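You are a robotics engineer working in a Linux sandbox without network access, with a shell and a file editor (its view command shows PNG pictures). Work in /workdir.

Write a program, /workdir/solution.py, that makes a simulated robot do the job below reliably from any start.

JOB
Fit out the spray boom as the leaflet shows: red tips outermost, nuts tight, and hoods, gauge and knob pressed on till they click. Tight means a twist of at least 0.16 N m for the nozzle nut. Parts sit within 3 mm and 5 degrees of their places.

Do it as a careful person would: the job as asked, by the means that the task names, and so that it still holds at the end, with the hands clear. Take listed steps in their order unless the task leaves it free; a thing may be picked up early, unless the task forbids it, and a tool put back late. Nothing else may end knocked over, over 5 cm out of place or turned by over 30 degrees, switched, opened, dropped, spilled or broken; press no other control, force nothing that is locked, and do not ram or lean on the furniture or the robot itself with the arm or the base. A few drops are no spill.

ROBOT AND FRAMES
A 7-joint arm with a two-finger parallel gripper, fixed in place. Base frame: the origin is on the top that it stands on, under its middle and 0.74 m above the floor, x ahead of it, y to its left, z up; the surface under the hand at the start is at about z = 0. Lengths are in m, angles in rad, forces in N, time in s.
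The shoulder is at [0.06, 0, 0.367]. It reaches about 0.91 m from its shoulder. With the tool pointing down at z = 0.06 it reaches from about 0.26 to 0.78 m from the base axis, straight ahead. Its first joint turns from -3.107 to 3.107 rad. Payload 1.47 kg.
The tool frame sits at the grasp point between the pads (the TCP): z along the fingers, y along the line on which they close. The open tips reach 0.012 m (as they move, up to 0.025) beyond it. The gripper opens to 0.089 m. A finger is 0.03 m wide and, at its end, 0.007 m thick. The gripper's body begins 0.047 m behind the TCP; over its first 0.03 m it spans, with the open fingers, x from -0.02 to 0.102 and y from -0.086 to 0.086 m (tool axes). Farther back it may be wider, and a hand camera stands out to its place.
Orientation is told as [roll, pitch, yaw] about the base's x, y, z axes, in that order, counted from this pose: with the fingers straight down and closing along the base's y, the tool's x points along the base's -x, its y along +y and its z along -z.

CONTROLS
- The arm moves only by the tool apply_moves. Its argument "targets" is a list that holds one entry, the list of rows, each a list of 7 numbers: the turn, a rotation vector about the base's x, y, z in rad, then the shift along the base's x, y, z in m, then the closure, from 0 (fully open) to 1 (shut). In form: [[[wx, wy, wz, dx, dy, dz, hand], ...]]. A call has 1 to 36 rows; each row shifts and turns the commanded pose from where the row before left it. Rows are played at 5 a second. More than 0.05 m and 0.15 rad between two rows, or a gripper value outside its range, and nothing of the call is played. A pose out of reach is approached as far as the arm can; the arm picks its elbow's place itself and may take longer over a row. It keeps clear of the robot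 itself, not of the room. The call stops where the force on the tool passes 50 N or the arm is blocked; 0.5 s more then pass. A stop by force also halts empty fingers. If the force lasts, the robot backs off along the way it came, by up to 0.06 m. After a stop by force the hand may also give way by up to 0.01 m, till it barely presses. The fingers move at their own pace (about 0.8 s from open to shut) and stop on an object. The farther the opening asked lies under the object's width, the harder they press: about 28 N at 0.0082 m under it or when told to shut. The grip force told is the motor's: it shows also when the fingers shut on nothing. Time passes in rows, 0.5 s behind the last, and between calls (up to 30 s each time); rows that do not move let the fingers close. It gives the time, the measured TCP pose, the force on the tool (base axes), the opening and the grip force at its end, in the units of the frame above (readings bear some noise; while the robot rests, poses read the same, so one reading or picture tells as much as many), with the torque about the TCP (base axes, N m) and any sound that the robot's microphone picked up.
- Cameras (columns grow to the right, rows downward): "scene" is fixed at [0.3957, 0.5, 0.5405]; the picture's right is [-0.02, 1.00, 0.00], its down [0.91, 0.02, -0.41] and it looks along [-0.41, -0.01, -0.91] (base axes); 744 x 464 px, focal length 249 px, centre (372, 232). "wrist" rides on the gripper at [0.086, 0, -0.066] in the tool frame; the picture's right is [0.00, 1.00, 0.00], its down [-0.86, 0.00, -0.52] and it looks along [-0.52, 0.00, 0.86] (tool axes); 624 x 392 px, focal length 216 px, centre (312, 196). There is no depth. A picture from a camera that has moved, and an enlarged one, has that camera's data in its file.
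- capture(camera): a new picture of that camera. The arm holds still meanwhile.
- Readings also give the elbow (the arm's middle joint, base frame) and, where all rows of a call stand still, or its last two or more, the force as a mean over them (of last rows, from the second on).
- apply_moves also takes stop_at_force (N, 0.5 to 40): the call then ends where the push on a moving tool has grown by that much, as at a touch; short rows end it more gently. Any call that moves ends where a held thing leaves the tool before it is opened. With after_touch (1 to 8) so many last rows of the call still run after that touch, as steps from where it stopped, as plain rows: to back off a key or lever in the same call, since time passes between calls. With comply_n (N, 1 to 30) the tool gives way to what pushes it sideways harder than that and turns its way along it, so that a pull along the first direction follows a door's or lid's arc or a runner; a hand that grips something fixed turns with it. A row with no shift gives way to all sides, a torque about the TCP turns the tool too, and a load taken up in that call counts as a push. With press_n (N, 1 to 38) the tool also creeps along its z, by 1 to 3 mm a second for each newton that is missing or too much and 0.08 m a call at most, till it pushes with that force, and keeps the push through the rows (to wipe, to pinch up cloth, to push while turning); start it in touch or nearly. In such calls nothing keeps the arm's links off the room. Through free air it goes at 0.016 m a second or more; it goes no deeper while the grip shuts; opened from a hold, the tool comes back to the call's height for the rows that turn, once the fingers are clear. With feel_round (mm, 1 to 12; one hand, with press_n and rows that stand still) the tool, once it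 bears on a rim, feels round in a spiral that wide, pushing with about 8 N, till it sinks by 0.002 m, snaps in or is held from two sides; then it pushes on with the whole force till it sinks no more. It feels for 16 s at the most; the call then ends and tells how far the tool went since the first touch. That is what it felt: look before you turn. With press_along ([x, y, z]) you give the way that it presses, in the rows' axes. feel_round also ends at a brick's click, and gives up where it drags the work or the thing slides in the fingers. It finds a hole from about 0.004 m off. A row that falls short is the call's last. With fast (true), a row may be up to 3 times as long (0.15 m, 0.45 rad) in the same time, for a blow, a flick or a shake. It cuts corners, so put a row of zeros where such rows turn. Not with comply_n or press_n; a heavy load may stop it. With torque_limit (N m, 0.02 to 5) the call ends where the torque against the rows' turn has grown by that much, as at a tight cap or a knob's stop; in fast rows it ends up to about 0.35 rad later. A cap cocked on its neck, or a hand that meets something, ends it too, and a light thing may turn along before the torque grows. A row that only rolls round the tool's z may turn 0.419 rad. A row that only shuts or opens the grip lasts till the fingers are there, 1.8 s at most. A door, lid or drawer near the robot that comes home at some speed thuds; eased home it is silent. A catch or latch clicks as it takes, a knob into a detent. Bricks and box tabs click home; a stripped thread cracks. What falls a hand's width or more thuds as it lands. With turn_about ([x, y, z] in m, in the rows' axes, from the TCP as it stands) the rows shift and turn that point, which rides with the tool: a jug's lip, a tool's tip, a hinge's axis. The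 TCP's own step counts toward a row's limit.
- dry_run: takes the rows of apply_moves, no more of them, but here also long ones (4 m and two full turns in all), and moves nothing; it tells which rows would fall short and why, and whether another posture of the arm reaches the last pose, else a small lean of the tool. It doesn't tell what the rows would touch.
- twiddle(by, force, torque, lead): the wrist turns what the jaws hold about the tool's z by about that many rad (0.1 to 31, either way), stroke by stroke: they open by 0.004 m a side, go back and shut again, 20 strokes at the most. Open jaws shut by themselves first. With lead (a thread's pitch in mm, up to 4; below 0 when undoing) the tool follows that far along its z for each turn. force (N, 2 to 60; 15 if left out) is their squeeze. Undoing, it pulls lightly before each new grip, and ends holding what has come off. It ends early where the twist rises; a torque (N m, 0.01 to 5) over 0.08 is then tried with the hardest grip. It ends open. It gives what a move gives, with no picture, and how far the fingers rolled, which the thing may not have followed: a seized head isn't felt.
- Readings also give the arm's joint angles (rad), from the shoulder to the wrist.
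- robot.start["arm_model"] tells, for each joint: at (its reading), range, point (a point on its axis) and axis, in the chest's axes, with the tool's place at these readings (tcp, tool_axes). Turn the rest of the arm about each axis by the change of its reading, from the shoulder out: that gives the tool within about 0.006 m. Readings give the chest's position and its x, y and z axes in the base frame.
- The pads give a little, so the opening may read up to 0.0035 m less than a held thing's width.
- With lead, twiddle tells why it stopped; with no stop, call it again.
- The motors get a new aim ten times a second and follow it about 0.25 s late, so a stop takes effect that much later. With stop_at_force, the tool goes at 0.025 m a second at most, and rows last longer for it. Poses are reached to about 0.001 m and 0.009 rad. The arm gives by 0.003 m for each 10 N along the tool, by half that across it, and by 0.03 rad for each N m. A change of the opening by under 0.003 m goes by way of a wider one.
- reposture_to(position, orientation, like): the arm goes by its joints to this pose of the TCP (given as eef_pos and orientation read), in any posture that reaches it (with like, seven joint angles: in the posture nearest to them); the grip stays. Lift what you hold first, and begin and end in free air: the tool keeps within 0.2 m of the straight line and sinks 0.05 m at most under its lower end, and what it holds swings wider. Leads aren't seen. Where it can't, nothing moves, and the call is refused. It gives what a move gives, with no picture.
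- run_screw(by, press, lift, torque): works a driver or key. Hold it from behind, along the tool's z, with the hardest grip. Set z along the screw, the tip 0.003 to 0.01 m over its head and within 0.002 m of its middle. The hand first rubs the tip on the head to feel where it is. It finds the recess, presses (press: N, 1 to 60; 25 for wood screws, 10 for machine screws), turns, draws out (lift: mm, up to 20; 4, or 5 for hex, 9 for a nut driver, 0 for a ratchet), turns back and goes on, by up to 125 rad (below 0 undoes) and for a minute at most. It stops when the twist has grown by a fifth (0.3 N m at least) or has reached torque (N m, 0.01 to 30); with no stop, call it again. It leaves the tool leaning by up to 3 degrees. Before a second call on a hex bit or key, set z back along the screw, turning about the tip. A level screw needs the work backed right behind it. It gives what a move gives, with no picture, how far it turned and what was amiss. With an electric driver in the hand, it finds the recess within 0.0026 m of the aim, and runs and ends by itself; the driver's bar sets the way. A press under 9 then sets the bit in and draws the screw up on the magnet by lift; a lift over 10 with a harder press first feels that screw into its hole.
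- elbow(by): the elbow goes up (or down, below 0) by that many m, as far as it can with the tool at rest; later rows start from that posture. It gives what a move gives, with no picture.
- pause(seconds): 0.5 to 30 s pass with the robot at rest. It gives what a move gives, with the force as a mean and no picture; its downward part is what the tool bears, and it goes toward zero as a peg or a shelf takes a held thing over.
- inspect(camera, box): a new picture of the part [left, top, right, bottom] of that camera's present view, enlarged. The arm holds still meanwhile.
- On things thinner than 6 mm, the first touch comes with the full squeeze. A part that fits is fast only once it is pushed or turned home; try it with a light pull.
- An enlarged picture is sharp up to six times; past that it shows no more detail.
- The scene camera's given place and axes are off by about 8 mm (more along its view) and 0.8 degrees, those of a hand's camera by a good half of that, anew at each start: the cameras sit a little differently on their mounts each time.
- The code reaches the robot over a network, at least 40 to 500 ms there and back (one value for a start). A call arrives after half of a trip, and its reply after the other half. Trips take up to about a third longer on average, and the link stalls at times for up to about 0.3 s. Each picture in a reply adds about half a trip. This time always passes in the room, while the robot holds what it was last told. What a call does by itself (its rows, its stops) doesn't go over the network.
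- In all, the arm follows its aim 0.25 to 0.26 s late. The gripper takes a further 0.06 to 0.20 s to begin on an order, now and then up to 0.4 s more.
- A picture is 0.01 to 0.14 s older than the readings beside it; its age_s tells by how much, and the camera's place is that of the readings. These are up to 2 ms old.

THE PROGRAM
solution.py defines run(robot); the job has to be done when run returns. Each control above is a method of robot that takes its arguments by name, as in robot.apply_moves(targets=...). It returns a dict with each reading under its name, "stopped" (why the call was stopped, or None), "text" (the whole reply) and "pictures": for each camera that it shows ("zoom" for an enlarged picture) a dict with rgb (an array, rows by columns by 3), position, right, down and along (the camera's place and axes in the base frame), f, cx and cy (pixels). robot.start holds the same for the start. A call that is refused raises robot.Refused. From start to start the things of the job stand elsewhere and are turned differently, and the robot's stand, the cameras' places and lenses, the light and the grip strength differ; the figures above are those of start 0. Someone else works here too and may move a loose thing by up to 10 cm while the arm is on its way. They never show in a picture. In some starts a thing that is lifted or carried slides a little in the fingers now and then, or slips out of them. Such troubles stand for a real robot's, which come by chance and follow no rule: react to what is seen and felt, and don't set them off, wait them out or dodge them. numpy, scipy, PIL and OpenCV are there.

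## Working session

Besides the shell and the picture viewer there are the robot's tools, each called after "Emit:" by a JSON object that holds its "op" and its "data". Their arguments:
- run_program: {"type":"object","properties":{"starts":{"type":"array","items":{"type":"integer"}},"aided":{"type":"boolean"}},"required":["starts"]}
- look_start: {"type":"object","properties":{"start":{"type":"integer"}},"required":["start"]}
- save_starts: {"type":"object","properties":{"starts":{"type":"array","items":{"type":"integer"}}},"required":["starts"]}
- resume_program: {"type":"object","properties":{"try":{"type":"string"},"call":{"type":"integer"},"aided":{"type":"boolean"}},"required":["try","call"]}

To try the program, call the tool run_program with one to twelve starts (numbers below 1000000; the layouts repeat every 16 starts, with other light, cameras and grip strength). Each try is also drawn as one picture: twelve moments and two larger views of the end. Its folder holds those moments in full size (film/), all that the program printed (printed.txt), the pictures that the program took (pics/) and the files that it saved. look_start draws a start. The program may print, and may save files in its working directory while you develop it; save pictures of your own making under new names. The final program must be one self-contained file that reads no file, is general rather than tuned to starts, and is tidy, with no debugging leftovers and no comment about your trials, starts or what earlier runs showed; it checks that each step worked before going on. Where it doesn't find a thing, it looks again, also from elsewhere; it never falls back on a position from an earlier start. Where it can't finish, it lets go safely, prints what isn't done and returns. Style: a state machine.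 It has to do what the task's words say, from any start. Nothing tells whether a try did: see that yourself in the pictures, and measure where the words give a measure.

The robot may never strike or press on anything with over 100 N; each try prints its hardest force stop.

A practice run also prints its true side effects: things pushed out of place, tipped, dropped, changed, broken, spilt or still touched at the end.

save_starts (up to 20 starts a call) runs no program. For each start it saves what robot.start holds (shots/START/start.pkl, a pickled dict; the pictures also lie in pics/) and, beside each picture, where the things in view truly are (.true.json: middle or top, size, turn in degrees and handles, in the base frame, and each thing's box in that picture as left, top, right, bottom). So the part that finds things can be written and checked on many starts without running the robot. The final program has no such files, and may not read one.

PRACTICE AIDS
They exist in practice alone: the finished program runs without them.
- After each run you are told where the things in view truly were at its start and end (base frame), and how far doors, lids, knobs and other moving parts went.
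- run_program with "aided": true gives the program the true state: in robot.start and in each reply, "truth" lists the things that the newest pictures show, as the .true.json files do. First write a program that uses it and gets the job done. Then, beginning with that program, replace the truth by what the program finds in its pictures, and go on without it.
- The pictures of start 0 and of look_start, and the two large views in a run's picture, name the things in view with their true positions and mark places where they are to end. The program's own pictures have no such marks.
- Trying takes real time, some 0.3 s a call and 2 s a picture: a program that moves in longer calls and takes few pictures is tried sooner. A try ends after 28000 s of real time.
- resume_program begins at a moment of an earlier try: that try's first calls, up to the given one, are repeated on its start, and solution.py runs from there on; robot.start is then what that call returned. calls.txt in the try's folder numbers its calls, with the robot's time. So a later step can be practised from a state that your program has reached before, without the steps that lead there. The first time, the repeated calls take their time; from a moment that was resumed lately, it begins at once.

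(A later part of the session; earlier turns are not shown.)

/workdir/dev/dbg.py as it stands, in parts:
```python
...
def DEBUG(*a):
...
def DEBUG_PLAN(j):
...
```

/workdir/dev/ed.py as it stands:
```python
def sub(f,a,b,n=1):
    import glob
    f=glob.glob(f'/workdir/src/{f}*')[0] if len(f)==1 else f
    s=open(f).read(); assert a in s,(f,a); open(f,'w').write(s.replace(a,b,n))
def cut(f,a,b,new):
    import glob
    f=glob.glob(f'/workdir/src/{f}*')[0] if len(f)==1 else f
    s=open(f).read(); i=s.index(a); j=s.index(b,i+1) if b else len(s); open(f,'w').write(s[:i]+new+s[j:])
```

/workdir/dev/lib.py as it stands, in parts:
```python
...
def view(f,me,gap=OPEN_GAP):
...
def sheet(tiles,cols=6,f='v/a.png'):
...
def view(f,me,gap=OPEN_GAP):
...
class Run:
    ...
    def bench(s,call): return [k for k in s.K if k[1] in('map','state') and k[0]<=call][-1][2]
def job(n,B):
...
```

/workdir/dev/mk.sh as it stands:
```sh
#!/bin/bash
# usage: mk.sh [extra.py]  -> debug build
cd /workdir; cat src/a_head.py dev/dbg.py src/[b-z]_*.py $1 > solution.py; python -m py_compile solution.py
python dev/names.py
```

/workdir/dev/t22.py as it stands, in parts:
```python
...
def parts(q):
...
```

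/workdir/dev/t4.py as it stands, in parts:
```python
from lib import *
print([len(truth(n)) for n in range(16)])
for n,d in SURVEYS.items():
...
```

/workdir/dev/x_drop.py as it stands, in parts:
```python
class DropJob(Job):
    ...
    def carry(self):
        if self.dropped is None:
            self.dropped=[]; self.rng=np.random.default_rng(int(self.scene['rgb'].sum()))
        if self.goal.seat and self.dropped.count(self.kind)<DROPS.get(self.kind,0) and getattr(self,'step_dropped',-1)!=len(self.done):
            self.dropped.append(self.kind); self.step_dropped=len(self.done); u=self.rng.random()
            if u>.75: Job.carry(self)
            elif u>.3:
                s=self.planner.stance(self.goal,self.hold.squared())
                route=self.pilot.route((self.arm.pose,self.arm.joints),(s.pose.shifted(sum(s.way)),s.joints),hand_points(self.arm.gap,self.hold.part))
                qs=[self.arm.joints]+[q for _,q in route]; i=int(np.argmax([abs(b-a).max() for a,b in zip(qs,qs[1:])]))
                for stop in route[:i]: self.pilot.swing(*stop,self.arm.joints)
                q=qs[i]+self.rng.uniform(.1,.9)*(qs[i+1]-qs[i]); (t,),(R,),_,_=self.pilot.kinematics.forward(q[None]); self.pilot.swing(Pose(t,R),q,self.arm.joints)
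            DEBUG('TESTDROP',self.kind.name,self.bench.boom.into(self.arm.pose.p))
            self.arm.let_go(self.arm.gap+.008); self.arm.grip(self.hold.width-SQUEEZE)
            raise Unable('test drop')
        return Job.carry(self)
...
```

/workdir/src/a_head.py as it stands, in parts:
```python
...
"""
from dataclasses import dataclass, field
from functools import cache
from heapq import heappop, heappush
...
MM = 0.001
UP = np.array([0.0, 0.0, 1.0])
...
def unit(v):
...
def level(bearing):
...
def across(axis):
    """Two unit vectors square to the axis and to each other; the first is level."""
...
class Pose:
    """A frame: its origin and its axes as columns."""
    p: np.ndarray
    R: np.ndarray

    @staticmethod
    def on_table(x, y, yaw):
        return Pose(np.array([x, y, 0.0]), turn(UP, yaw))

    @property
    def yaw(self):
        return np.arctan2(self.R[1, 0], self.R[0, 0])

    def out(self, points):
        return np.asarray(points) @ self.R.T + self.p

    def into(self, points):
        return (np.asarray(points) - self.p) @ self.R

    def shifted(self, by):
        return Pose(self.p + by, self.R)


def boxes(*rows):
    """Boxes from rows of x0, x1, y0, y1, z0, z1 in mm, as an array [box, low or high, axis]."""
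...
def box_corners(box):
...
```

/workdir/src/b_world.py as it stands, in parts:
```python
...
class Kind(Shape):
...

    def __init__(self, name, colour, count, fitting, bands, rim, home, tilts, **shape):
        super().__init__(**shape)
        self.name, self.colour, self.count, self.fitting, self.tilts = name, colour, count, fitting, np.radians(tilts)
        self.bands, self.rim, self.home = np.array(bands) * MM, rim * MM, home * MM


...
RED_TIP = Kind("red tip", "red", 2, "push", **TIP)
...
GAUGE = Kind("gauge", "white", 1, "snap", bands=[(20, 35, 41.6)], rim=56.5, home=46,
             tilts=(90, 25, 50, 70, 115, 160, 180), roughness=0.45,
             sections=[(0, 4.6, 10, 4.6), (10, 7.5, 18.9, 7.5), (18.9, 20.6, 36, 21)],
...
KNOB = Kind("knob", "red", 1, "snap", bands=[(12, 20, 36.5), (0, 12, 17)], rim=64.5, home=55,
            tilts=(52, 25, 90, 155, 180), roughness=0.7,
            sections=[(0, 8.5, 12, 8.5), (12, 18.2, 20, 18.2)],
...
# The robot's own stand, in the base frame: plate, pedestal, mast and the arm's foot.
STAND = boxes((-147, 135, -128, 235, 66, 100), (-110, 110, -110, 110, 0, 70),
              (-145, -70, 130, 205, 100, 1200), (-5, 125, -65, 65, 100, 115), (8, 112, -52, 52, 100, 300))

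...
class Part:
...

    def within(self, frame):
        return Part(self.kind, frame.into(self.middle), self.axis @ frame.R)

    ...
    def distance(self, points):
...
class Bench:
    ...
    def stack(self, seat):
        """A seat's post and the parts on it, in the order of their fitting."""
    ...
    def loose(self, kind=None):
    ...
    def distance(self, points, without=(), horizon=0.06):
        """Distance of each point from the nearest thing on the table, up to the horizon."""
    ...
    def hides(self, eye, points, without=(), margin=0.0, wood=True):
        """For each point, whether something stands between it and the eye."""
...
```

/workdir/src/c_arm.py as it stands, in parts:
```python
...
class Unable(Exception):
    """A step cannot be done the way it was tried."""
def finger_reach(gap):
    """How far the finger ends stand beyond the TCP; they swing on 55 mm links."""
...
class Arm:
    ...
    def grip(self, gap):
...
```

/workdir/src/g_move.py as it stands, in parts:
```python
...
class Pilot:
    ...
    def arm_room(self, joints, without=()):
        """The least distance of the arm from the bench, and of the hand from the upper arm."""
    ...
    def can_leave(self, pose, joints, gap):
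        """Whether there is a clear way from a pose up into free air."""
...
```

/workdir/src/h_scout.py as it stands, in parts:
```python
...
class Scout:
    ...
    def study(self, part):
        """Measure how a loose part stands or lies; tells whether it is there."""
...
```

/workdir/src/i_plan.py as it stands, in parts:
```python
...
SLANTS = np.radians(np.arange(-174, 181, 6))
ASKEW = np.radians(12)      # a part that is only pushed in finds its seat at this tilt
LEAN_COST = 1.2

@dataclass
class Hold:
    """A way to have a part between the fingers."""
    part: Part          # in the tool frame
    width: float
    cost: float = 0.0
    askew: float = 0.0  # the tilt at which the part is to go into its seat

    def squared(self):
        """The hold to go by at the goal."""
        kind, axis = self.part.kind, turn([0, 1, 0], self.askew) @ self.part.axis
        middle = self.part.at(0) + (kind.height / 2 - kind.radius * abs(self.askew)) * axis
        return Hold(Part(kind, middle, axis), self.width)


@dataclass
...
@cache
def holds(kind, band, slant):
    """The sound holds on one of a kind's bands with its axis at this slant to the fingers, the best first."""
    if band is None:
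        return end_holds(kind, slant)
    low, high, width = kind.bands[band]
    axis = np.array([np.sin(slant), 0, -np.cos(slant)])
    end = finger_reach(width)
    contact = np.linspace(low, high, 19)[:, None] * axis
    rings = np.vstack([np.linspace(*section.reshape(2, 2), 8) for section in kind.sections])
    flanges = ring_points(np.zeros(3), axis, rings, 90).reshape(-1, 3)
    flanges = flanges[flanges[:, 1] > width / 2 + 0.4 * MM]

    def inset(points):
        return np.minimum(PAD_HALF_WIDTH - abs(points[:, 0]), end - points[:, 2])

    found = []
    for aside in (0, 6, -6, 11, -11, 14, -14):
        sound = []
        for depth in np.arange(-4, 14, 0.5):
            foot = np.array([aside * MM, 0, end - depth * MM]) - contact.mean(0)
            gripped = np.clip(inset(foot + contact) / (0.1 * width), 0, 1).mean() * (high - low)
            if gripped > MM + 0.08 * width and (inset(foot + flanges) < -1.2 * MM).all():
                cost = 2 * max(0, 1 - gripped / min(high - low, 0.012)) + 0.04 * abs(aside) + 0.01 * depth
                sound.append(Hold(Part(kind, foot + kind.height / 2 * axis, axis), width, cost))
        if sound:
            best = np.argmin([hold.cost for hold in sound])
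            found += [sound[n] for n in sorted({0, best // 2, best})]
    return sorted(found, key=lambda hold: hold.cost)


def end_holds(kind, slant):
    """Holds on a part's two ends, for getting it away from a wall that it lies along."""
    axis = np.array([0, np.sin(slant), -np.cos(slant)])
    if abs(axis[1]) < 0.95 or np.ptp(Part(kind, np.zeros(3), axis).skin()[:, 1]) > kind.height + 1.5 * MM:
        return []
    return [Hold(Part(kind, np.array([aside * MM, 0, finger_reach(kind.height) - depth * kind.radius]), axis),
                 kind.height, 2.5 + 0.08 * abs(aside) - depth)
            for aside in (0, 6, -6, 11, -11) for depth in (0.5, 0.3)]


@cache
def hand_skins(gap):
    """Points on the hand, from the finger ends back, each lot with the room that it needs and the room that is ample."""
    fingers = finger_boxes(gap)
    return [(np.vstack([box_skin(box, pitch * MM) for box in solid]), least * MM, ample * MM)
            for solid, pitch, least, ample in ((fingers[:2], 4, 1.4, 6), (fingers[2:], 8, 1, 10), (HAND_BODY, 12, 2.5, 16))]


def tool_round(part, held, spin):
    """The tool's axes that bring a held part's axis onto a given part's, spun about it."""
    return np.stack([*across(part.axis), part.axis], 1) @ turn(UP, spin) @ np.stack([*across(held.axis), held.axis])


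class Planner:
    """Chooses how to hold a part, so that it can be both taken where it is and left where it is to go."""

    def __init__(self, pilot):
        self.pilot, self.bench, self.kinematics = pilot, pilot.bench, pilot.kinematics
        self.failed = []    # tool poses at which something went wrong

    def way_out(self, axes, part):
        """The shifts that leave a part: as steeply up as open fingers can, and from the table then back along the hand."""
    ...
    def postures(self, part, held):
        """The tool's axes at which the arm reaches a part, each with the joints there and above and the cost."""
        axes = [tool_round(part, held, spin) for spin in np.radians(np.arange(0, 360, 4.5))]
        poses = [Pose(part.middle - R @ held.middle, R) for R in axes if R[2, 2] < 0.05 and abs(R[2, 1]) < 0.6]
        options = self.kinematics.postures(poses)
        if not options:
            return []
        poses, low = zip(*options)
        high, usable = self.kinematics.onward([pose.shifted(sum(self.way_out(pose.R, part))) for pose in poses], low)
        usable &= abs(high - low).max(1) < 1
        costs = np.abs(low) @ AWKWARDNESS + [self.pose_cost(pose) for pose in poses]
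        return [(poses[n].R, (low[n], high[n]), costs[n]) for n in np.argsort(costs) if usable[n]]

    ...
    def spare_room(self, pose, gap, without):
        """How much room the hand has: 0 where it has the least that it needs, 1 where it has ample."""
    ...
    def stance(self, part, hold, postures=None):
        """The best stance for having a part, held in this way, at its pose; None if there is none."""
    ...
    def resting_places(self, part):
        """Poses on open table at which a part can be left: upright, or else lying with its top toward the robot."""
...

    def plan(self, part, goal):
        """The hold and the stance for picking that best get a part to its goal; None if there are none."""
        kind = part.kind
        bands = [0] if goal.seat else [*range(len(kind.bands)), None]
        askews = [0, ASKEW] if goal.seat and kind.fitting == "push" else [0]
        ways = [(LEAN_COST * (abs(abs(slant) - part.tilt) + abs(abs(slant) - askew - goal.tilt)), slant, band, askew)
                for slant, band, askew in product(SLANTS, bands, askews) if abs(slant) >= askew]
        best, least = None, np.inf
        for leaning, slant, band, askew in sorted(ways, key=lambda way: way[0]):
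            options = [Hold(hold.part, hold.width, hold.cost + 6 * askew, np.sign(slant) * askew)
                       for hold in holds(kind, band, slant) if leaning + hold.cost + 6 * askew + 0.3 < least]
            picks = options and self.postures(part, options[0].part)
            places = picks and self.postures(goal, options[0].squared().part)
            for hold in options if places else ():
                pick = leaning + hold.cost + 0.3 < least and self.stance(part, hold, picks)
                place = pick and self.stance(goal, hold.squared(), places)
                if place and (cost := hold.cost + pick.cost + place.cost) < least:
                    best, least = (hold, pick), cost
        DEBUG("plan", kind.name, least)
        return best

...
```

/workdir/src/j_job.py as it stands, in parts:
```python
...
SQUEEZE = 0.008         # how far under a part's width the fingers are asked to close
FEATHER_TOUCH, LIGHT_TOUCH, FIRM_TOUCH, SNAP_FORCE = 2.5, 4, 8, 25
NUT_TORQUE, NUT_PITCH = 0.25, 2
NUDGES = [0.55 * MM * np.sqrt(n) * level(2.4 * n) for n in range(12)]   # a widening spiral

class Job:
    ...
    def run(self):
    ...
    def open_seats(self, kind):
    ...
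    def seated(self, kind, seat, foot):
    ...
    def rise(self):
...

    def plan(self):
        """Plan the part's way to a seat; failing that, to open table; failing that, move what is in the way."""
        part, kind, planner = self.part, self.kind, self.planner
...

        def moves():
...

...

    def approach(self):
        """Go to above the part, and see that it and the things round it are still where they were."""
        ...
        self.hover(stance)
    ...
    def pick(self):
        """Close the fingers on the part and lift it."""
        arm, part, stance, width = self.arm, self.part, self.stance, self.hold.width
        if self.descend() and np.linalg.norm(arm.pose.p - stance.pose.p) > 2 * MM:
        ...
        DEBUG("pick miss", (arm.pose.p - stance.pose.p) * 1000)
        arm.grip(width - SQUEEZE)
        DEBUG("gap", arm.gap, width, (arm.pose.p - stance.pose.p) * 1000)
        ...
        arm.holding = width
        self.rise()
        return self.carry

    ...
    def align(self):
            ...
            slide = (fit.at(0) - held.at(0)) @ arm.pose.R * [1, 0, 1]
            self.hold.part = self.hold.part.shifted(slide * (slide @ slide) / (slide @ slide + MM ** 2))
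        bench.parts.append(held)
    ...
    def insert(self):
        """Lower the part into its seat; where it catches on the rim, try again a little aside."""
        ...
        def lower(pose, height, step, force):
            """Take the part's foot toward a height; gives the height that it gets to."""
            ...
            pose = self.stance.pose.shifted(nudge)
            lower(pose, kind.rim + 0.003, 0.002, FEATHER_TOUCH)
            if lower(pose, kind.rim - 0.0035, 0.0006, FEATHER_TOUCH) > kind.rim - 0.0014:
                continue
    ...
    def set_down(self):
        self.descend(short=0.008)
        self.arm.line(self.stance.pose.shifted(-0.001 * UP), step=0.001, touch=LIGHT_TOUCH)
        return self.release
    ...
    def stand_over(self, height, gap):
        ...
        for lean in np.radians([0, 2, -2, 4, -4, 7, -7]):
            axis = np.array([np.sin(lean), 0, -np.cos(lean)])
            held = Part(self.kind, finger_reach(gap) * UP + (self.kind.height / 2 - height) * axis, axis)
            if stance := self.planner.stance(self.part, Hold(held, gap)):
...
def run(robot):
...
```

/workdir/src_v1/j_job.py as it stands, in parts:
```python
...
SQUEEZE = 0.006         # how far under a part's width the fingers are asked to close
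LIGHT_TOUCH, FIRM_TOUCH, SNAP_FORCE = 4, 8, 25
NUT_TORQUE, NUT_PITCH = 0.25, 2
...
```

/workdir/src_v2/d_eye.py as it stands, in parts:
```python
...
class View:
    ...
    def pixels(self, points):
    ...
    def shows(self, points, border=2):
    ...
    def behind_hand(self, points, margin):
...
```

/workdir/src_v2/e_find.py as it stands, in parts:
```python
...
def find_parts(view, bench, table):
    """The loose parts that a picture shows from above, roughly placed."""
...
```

```bash
cd /workdir
cat > dev/t34.py <<'E'
from lib import *
r=Run('runs/018_start122'); B=r.bench(9999); p=np.array([.013,.212,.008]); T=[]
for n in r.pic:
    k=r.pic[n]
    if k[0]<264: continue
    v=r.view(n)
    if v.shows(p[None])[0] and not v.behind_hand(p[None],0)[0]:
        f=[q for q in find_parts(v,B,r.table) if np.linalg.norm(q.middle-p)<.03]
        c=v.pixels(p); h=B.hides(v.camera.p,p[None])[0]
        im=cv2.warpAffine(v.rgb,np.array([[3,0,110-3*c[0]],[0,3,110-3*c[1]]]),(220,220),flags=cv2.INTER_CUBIC)
        cv2.putText(im,f'{n} z{unit(v.camera.p-p)[2]:.2f} h{int(h)} f{len(f)}',(2,14),0,.5,(255,255,0)); T.append(im)
sheet(T[:18],6); print(len(T))
E
python dev/t34.py; grep -c "search \[" runs/018_start122/log.txt
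```

```text
20
126
```

View /workdir/v/a.png

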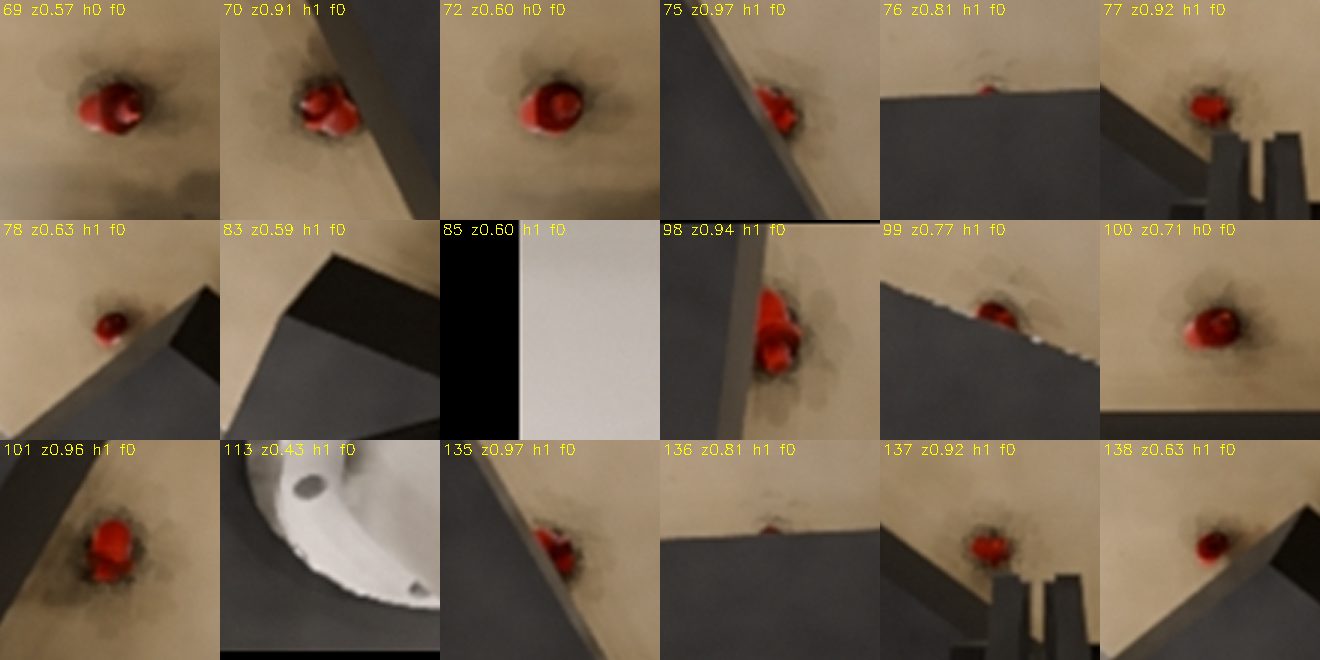

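```bash
cd /workdir && cat > dev/t35.py <<'E'
from lib import *
r=Run('runs/018_start122'); T=[]
def wire(im,v,box,col,k):
    c=box_corners(box)
    for i in range(8):
        for j in range(i):
            if bin(i^j).count('1')==1:
                P=np.linspace(c[i],c[j],40); ok=v.camera.into(P)[:,2]>.02
                for u in v.pixels(P[ok]): cv2.circle(im,tuple((((u+.5)*k-.5)*16).clip(-3e4,3e4).astype(int).tolist()),10,col,-1,cv2.LINE_AA,4)
S=eval(sys.argv[1]) if len(sys.argv)>1 else STAND
for n in (70,72,78,83):
    v=r.view(n); im=cv2.resize((255*(v.rgb/255.)**.6).astype('u1'),None,fx=1.25,fy=1.25,interpolation=cv2.INTER_CUBIC)
    for b,c in zip(S,[(255,0,255),(0,255,0),(0,255,255),(255,255,0),(255,0,0)]): wire(im,v,b,c,1.25)
    T.append(im)
sheet(T,2)
E
python dev/t35.py
```

```text
(no output)
```

View /workdir/v/a.png

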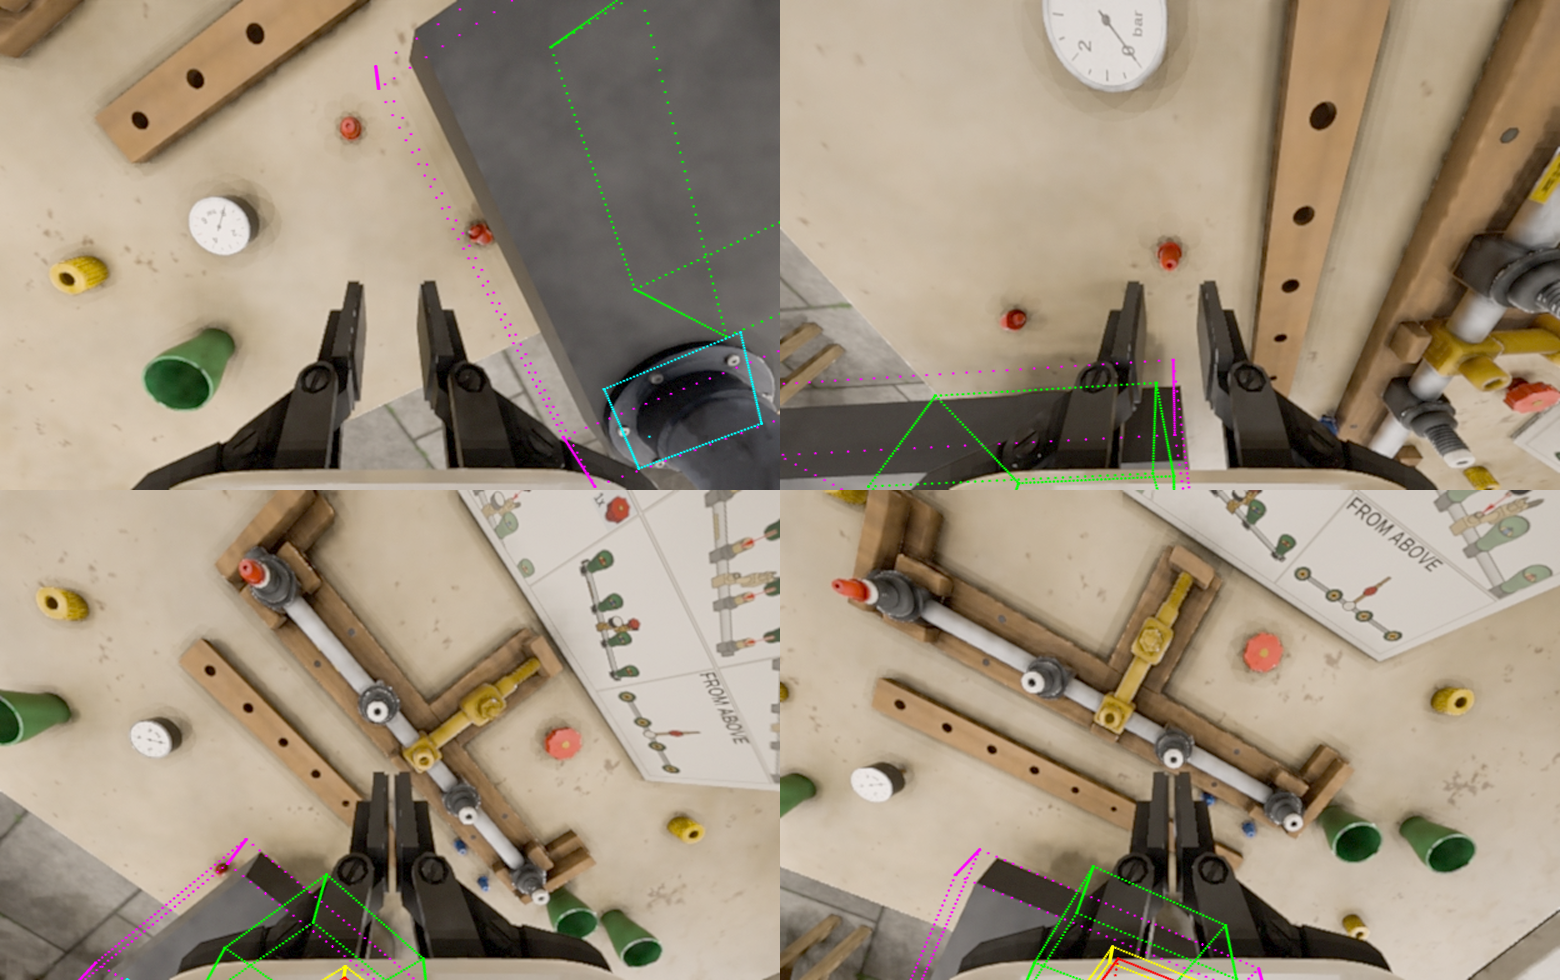

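```bash
cd /workdir && cat > dev/t36.py <<'E'
from lib import *
r=Run('runs/018_start122')
for name,obs in (('top',{70:(416,30),78:(243,383),83:(194,392)}),('bottom',{70:(409,62),78:(261,363),83:(213,368),72:(400,387)})):
    V={n:r.view(n) for n in obs}
    o=least_squares(lambda p:np.concatenate([V[n].pixels(p)-((np.array(u)+.5)/1.25-.5) for n,u in obs.items()]),[.135,.22,.08]); print(name,o.x*1000,o.fun.round(1))
E
python dev/t36.py
cat > dev/t37.py <<'E'
from lib import *
import t35w
E
python - <<'E'
import sys; sys.path.insert(0,'/workdir/dev')
from lib import *
# pictures which show the plate's -y corner and the pedestal at a low angle
p=np.array([[.13,-.125,.07]])
for d in ('runs/018_start122','runs/023_start121','runs/023_start118'):
    r=Run(d); out=[]
    for n,k in r.pic.items():
        if 'wrist' in r.P[n]:
            v=r.view(n)
            if v.shows(p,15)[0] and not v.behind_hand(p,.003)[0]: out.append((n,round(unit(v.camera.p-p[0])[2],2)))
    print(d,[(n,float(z)) for n,z in out])
E
```

```text
top [137.1875 215.9186 100.9903] [-0.9  0.3  0.9  2.   0.6 -0.2]
bottom [136.7567 216.2024  69.6038] [-0.2 -0.7 -1.7 -1.1  1.4 -0.3 -0.9  0.4]
runs/018_start122 [(1, 0.67), (3, 0.33), (5, 0.36), (7, 0.66), (8, 0.56), (10, 0.98), (11, 0.83), (12, 0.93), (75, 0.54), (79, 0.72), (85, 0.96), (86, 0.84), (88, 0.78), (102, 0.66), (104, 0.58), (109, 0.71), (113, 0.79), (115, 0.62), (135, 0.54), (139, 0.72), (145, 0.96), (146, 0.84), (148, 0.77)]
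runs/023_start121 [(1, 0.66), (3, 0.33), (5, 0.33), (7, 0.76), (9, 0.48), (72, 0.78), (85, 0.82), (89, 0.53)]
runs/023_start118 [(5, 0.48), (7, 0.8), (10, 0.52), (60, 0.53), (63, 0.68), (92, 0.88), (96, 0.43)]
```

```bash
cd /workdir && sed -i 's/for n in (70,72,78,83):/for n in (86,88,113,115):/; s/fx=1.25,fy=1.25/fx=1,fy=1/; s/c,1.25)/c,1)/' dev/t35.py && python dev/t35.py 'boxes((-150,137,-128,217,69,101),(-110,110,-110,110,0,70),(-145,-70,130,205,100,1200),(-5,125,-65,65,100,115),(8,112,-52,52,100,300))'
```

```text
(no output)
```

View /workdir/v/a.png

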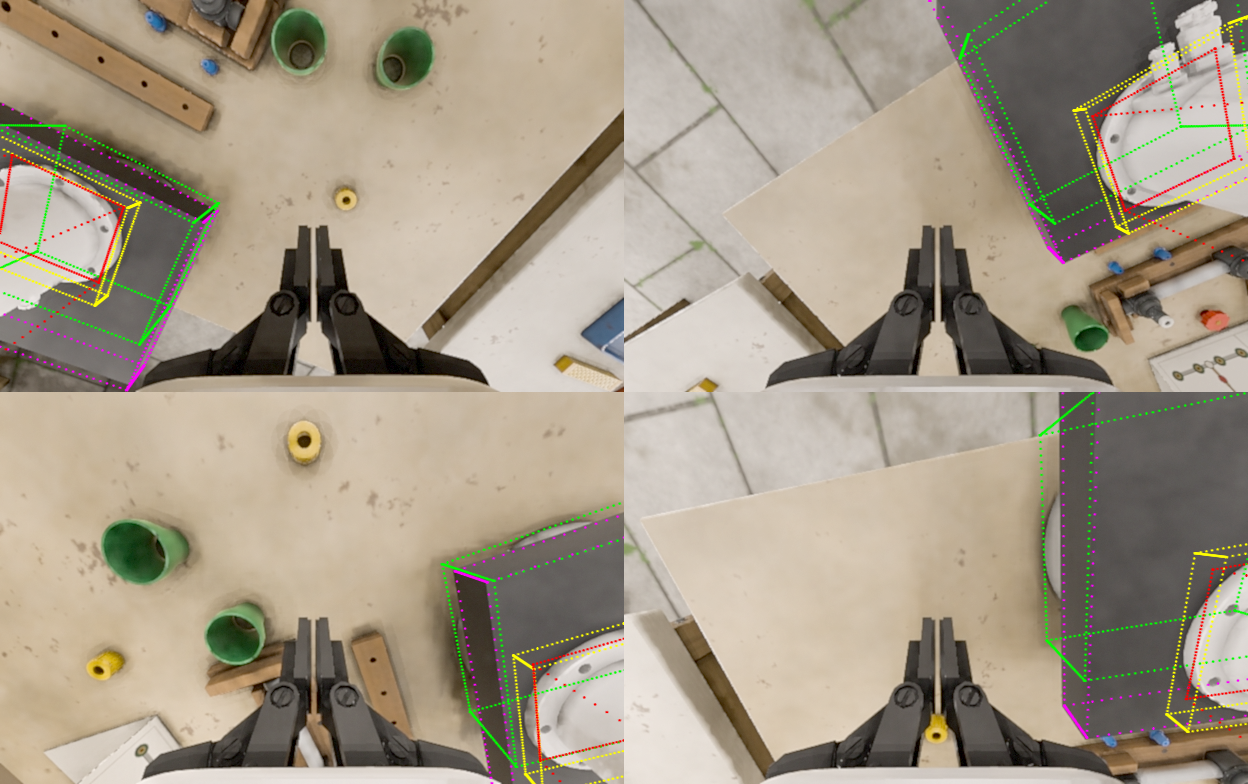

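```bash
cd /workdir/dev && python - <<'E'
from ed import *
sub('b','''STAND = boxes((-147, 135, -128, 235, 66, 100), (-110, 110, -110, 110, 0, 70),
''','''STAND = boxes((-150, 137, -128, 217, 69, 101),
              *[(-x, x, -y, y, 0, 70) for x, y in ((107, 40), (98, 72), (72, 98), (40, 107))],
''')
sub('b','''    """

    def __init__(self, name, colour, count, fitting, bands, rim, home, tilts, **shape):''','''    touch: the push in N that it may need to find its way over the rim
    """

    def __init__(self, name, colour, count, fitting, bands, rim, home, tilts, touch=2.5, **shape):''')
sub('b','self.bands, self.rim, self.home = np.array(bands) * MM, rim * MM, home * MM','self.bands, self.rim, self.home, self.touch = np.array(bands) * MM, rim * MM, home * MM, touch')
sub('b','tilts=(90, 25, 50, 70, 115, 160, 180), roughness','tilts=(90, 25, 50, 70, 115, 160, 180), touch=4, roughness')
sub('b','tilts=(52, 25, 90, 155, 180), roughness','tilts=(52, 25, 90, 155, 180), touch=7, roughness')
sub('j','''            lower(pose, kind.rim + 0.003, 0.002, FEATHER_TOUCH)
            if lower(pose, kind.rim - 0.0035, 0.0006, FEATHER_TOUCH)''','''            lower(pose, kind.rim + 0.003, 0.002, kind.touch)
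            if lower(pose, kind.rim - 0.0035, 0.0006, kind.touch)''')
sub('j','FEATHER_TOUCH, LIGHT_TOUCH, FIRM_TOUCH, SNAP_FORCE = 2.5, 4, 8, 25','LIGHT_TOUCH, FIRM_TOUCH, SNAP_FORCE = 4, 8, 25')
sub('j','for n in range(12)]','for n in range(16)]')
sub('j','''            self.hold.part = self.hold.part.shifted(slide * (slide @ slide) / (slide @ slide + MM ** 2))''','''            belief = slide @ slide / (slide @ slide + (3.5 * held.kind.roughness) ** 2)
            self.hold.part = self.hold.part.shifted(belief * slide)''')
E
cd .. && cat > dev/t38.py <<'E'
from lib import *
import cProfile,pstats
r=Run('runs/018_start122')
for b in np.radians([0,60,120,180,240,300]):
    j=job(122,Run('runs/018_start122').bench(9999)); j.kind=RED_TIP; j.done={(RED_TIP,'nozzle 4')}
    j.part=Part(RED_TIP,np.array([.013,.212,.0073]),np.cos(1.815)*UP+np.sin(1.815)*level(b),measured=True); j.bench.parts.append(j.part)
    t=time.time()
    try: j.plan()
    except Unable as e: print(e)
    print('bearing',round(np.degrees(b)),round(time.time()-t),flush=True)
E
(timeout 550 python dev/t38.py | grep -v "# plan" | cut -c1-170); dev/mk.sh dev/x_drop.py
```

```text
no way to grip the part
bearing 0 142
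no way to grip the part
bearing 60 135
no way to grip the part
bearing 120 144
```

```bash
cd /workdir && cat > dev/t39.py <<'E'
from lib import *
import cProfile,pstats,collections
b=np.radians(float(sys.argv[1]))
j=job(122,Run('runs/018_start122').bench(9999)); P=j.planner; pil=j.pilot
part=Part(RED_TIP,np.array([.013,.212,.0073]),np.cos(1.815)*UP+np.sin(1.815)*level(b),measured=True); j.bench.parts.append(part)
def go():
  C=collections.Counter()
  for band in (0,None):
    for s in SLANTS:
        hs=holds(RED_TIP,band,s)
        if not hs: continue
        ps=P.postures(part,hs[0].part)
        for h in hs:
            for R,q,c in ps:
                pose=Pose(part.middle-R@h.part.middle,R); w=P.way_out(R,part); o=h.width+.006
                why='room' if P.spare_room(pose,o,[part])<=0 else 'arm' if min(pil.arm_room(x,[part]) for x in q)<.008 else 'way' if not all(P.spare_room(pose.shifted(x),o,[part])>0 for x in (w[0]/2,w[0],sum(w))) else 'leave' if not pil.can_leave(pose.shifted(sum(w)),q[1],o) else 'ok'
                C[why if why=='room' else (why,band,round(np.degrees(s)))]+=1
  print(C)
cProfile.run('go()','/tmp/p'); pstats.Stats('/tmp/p').sort_stats('cumtime').print_stats(9)
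E
python dev/t39.py 120 | cut -c1-900 | grep -v "^$"
```

```text
Counter({'room': 9087})
Tue Dec 22 17:37:18 2026    /tmp/p
         3427719 function calls (3427711 primitive calls) in 3.416 seconds
   Ordered by: cumulative time
   List reduced from 198 to 9 due to restriction <9>
   ncalls  tottime  percall  cumtime  percall filename:lineno(function)
        1    0.000    0.000    3.418    3.418 {built-in method builtins.exec}
        1    0.000    0.000    3.418    3.418 <string>:1(<module>)
        1    0.036    0.036    3.418    3.418 /workdir/dev/t39.py:6(go)
       53    0.013    0.000    2.036    0.038 /workdir/src/i_plan.py:105(postures)
      100    0.215    0.002    1.083    0.011 /workdir/src/c_arm.py:54(solve)
     4240    0.027    0.000    0.873    0.000 /workdir/src/i_plan.py:85(tool_round)
     8554    0.025    0.000    0.783    0.000 /workdir/src/a_head.py:43(across)
     9087    0.028    0.000    0.733    0.000 /workdir/src/i_plan.py:124(spare_room)
```

```bash
cd /workdir && cat >> dev/t39.py <<'E'
for s in (42,102,132):
  for h in holds(RED_TIP,0,SLANTS[np.argmin(abs(SLANTS-np.radians(s)))])[:3]:
    out=[]
    for R,q,c in P.postures(part,h.part):
        pose=Pose(part.middle-R@h.part.middle,R); sk=[pose.out(x[0]) for x in hand_skins(.018)]
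        out.append((abs(R[2,1]),R[:,2].round(2),R[:,0].round(2),np.round([x[:,2].min()*1e3 for x in sk],1),np.round([j.bench.distance(x,[part]).min()*1e3 for x in sk],1)))
    print(s,len(out),*min(out,key=lambda o:o[0])[1:])
E
python dev/t39.py 120 | tail -9; python dev/t39.py 300 | tail -9
```

```text
     9087    0.025    0.000    0.648    0.000 /workdir/src/i_plan.py:124(spare_room)


42 17 [ 0.44 -0.76 -0.47] [-0.23  0.41 -0.88] [ -6.5   0.1 -51. ] [41.1 24.7 19.7]
42 17 [ 0.44 -0.76 -0.47] [-0.23  0.41 -0.88] [-20.  -13.4 -64.5] [54.6 38.3 30.8]
42 17 [ 0.44 -0.76 -0.47] [-0.23  0.41 -0.88] [-16.7 -10.1 -61.2] [51.3 35.4 28.5]
102 30 [ 0.02 -0.03 -1.  ] [-0.5   0.87 -0.03] [ 3.2 18.1 74.9] [ 49.8 -14.9 -14.6]
102 30 [ 0.02 -0.03 -1.  ] [-0.5   0.87 -0.03] [ 4.1 19.1 75.9] [ 48.8 -13.9 -14. ]
102 30 [ 0.02 -0.03 -1.  ] [-0.5   0.87 -0.03] [ 4.6 19.6 76.4] [ 48.3 -13.4 -13.5]
     8554    0.023    0.000    0.706    0.000 /workdir/src/a_head.py:43(across)


42 36 [-0.44  0.76 -0.47] [ 0.23 -0.41 -0.88] [ -6.5   0.1 -51. ] [ 41.1   2.7 -31.8]
42 37 [-0.44  0.76 -0.47] [ 0.23 -0.41 -0.88] [-20.  -13.4 -64.5] [ 54.6  -1.  -33.3]
42 37 [-0.44  0.76 -0.47] [ 0.23 -0.41 -0.88] [-16.7 -10.1 -61.2] [ 51.3  -1.  -32.4]
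102 32 [-0.02  0.03 -1.  ] [ 0.5  -0.87 -0.03] [ 3.2 18.1 74.9] [ 49.8 -15.1 -15.8]
102 31 [-0.02  0.03 -1.  ] [ 0.5  -0.87 -0.03] [ 4.1 19.1 75.9] [ 48.8 -14.1 -14.8]
102 31 [-0.02  0.03 -1.  ] [ 0.5  -0.87 -0.03] [ 4.6 19.6 76.4] [ 48.3 -13.6 -14.6]
```

```bash
cd /workdir/dev && python - <<'E'
from ed import *
sub('i','''    askew: float = 0.0  # the tilt at which the part is to go into its seat
''','''    askew: float = 0.0  # the tilt at which the part is to go into its seat
    slack: float = 0.0  # by how much the part may be narrower, as it turns between the closing fingers
''')
sub('i','''@cache
def holds(kind, band, slant):''','''@dataclass
class Plan:
    part: Part
    goal: Part
    hold: Hold
    pick: Stance


def slanted(slant):
    """A held part's axis in the tool frame."""
    return np.array([np.sin(slant), 0, -np.cos(slant)])


@cache
def holds(kind, band, slant):''')
sub('i','return end_holds(kind, slant)','return rough_holds(kind, slant)')
sub('i','''    axis = np.array([np.sin(slant), 0, -np.cos(slant)])
    end = finger_reach(width)''','''    axis, end = slanted(slant), finger_reach(width)''')
cut('i','def end_holds','@cache\ndef hand_skins','''def rough_holds(kind, slant):
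    """Holds round a part's middle, whichever way it lies. They only serve to get it out of a tight spot."""
    width = max(kind.height, 2 * kind.radius) + 0.2 * kind.span
    return [Hold(Part(kind, np.array([aside * MM, 0, finger_reach(width) - depth * kind.radius]), slanted(slant)),
                 width, 1 + 0.08 * abs(aside) - depth, slack=0.45 * width)
            for aside in (0, 6, -6, 11, -11) for depth in (0.6, 0.35)]


''')
cut('i','def tool_round','class Planner','''def tools_round(part, held):
    """All the tool's axes, at small steps, that bring a held part's axis onto a given part's."""
    spins = Rot.from_rotvec(np.outer(np.radians(np.arange(0, 360, 4.5)), UP)).as_matrix()
    return np.stack([*across(part.axis), part.axis], 1) @ spins @ np.stack([*across(held.axis), held.axis])


''')
sub('i','''        axes = [tool_round(part, held, spin) for spin in np.radians(np.arange(0, 360, 4.5))]
        poses = [Pose(part.middle - R @ held.middle, R) for R in axes if R[2, 2] < 0.05 and abs(R[2, 1]) < 0.6]
        options = self.kinematics.postures(poses)
''','''        options = self.kinematics.postures([Pose(part.middle - R @ held.middle, R) for R in tools_round(part, held)
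                                            if R[2, 2] < 0.05 and abs(R[2, 1]) < 0.6])
''')
cut('i','    def plan(self, part, goal):',None,'''    def plans(self, part, goals, rough=False):
        """The best plan for each of the goals that a part can be got to."""
        kind = part.kind
        taken = Part(kind, part.middle) if rough else part

        @cache
        def picks(band, slant):
            options = holds(kind, band, slant)
            postures = options and self.postures(taken, options[0].part)
            return [(hold, cache(partial(self.stance, part, hold, postures))) for hold in options if postures]

        for goal in goals:
            bands = [None] if rough else [0] if goal.seat else range(len(kind.bands))
            askews = [0, ASKEW] if goal.seat and kind.fitting == "push" else [0]
            ways = [(LEAN_COST * (abs(abs(slant) - taken.tilt) + abs(abs(slant) - askew - goal.tilt)), slant, band, askew)
                    for slant, band, askew in product(SLANTS, bands, askews) if abs(slant) >= askew]
            best, least = None, np.inf
            for leaning, slant, band, askew in sorted(ways, key=lambda way: way[0]):
                postures = None
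                for hold, pick in picks(band, slant) if leaning + 0.3 < least else ():
                    hold = replace(hold, cost=hold.cost + 6 * askew, askew=np.sign(slant) * askew)
                    if leaning + hold.cost + 0.3 > least or not pick():
                        continue
                    postures = self.postures(goal, hold.squared().part) if postures is None else postures
                    place = self.stance(goal, hold.squared(), postures)
                    if place and (cost := hold.cost + pick().cost + place.cost) < least:
                        best, least = Plan(part, goal, hold, pick()), cost
            DEBUG("plan", kind.name, least)
            if best:
                yield best

    def possible_without(self, absent, part, goals):
        everything = self.bench.parts
        self.bench.parts = [thing for thing in everything if thing not in absent]
        possible = any(self.plans(part, goals))
        self.bench.parts = everything
        return possible

    def leads_on(self, plan, goals):
        """Whether the part could be taken on from where a plan leaves it to one of the goals."""
        return self.possible_without([plan.part], plan.goal, goals)

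    def in_the_way(self, part, goals):
        """The loose part, if any, that has to be moved first: nearer ones are left out till there is a plan."""
        others = sorted(self.bench.loose(), key=lambda other: np.linalg.norm(other.middle - part.middle))[1:5]
        if not others or not self.possible_without(others, part, goals):
            return []
        return [next(other for n, other in enumerate(others, 1) if self.possible_without(others[:n], part, goals))]
''')
sub('a','import dataclass, field','import dataclass, field, replace')
sub('a','import cache','import cache, partial')
cut('j','    def plan(self):','    def approach','''    def plans(self, part):
        """The part's way to a seat; else a way to open table that leads on; else one for what is in the way; else any."""
        planner, kind = self.planner, part.kind
        seats = sorted((self.seated(kind, seat, max(kind.home, kind.rim - 0.012)) for seat in self.open_seats(kind)),
                       key=lambda goal: np.linalg.norm(goal.middle - part.middle))
        yield from planner.plans(part, seats)
        rests = list(planner.resting_places(part))
        aside = list(planner.plans(part, rests))
        yield from (plan for plan in aside if planner.leads_on(plan, seats))
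        for other in planner.in_the_way(part, seats if aside else seats + rests[::4]):
            if other.measured or self.scout.study(other):
                yield from planner.plans(other, planner.resting_places(other))
        yield from aside
        yield from planner.plans(part, [rest for rest in rests if rest.tilt < 0.01], rough=True)

    def plan(self):
        plan = next(self.plans(self.part), None)
        if plan is None:
            self.part.failures, self.part.measured = self.part.failures + 1, False
            raise Unable("no way to grip the part")
        self.part, self.goal, self.hold, self.stance = plan.part, plan.goal, plan.hold, plan.pick
        DEBUG_PLAN(self)
        return self.approach

''')
cut('j','        arm.grip(width - SQUEEZE)','        self.rise()\n        return self.carry','''        arm.grip(hold.width - hold.slack - SQUEEZE)
        DEBUG("gap", arm.gap, hold.width, (arm.pose.p - stance.pose.p) * 1000)
        if not -0.0035 - hold.slack < arm.gap - hold.width < 0.0015:
            raise Unable("the part is not between the fingers")
        hold.part = Part(part.kind, arm.pose.into(part.middle) * [1, 0, 1], hold.part.axis)
        self.bench.parts.remove(part)
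        arm.holding = hold.width - hold.slack
''')
sub('j','arm, part, stance, width = self.arm, self.part, self.stance, self.hold.width','arm, part, stance, hold = self.arm, self.part, self.stance, self.hold')
sub('j','''            axis = np.array([np.sin(lean), 0, -np.cos(lean)])
''','''            axis = slanted(lean)
''')
sub('j','self.stance.pose.shifted(-0.001 * UP), step=0.001, touch=LIGHT_TOUCH','self.stance.pose.shifted(-0.006 * UP), step=0.0008, touch=2')
cut('b','    def within(self, frame):','    @property\n    def tilt','')
E
cd .. && sed -i 's/self.hold.width-SQUEEZE/self.hold.width-self.hold.slack-SQUEEZE/' dev/x_drop.py; dev/mk.sh dev/x_drop.py; (timeout 550 python dev/t38.py | grep -v "# plan" | cut -c1-170)
```

```text
no way to grip the part
bearing 0 14
no way to grip the part
bearing 60 13
no way to grip the part
bearing 120 12
no way to grip the part
bearing 180 13
no way to grip the part
bearing 240 14
no way to grip the part
bearing 300 15
```

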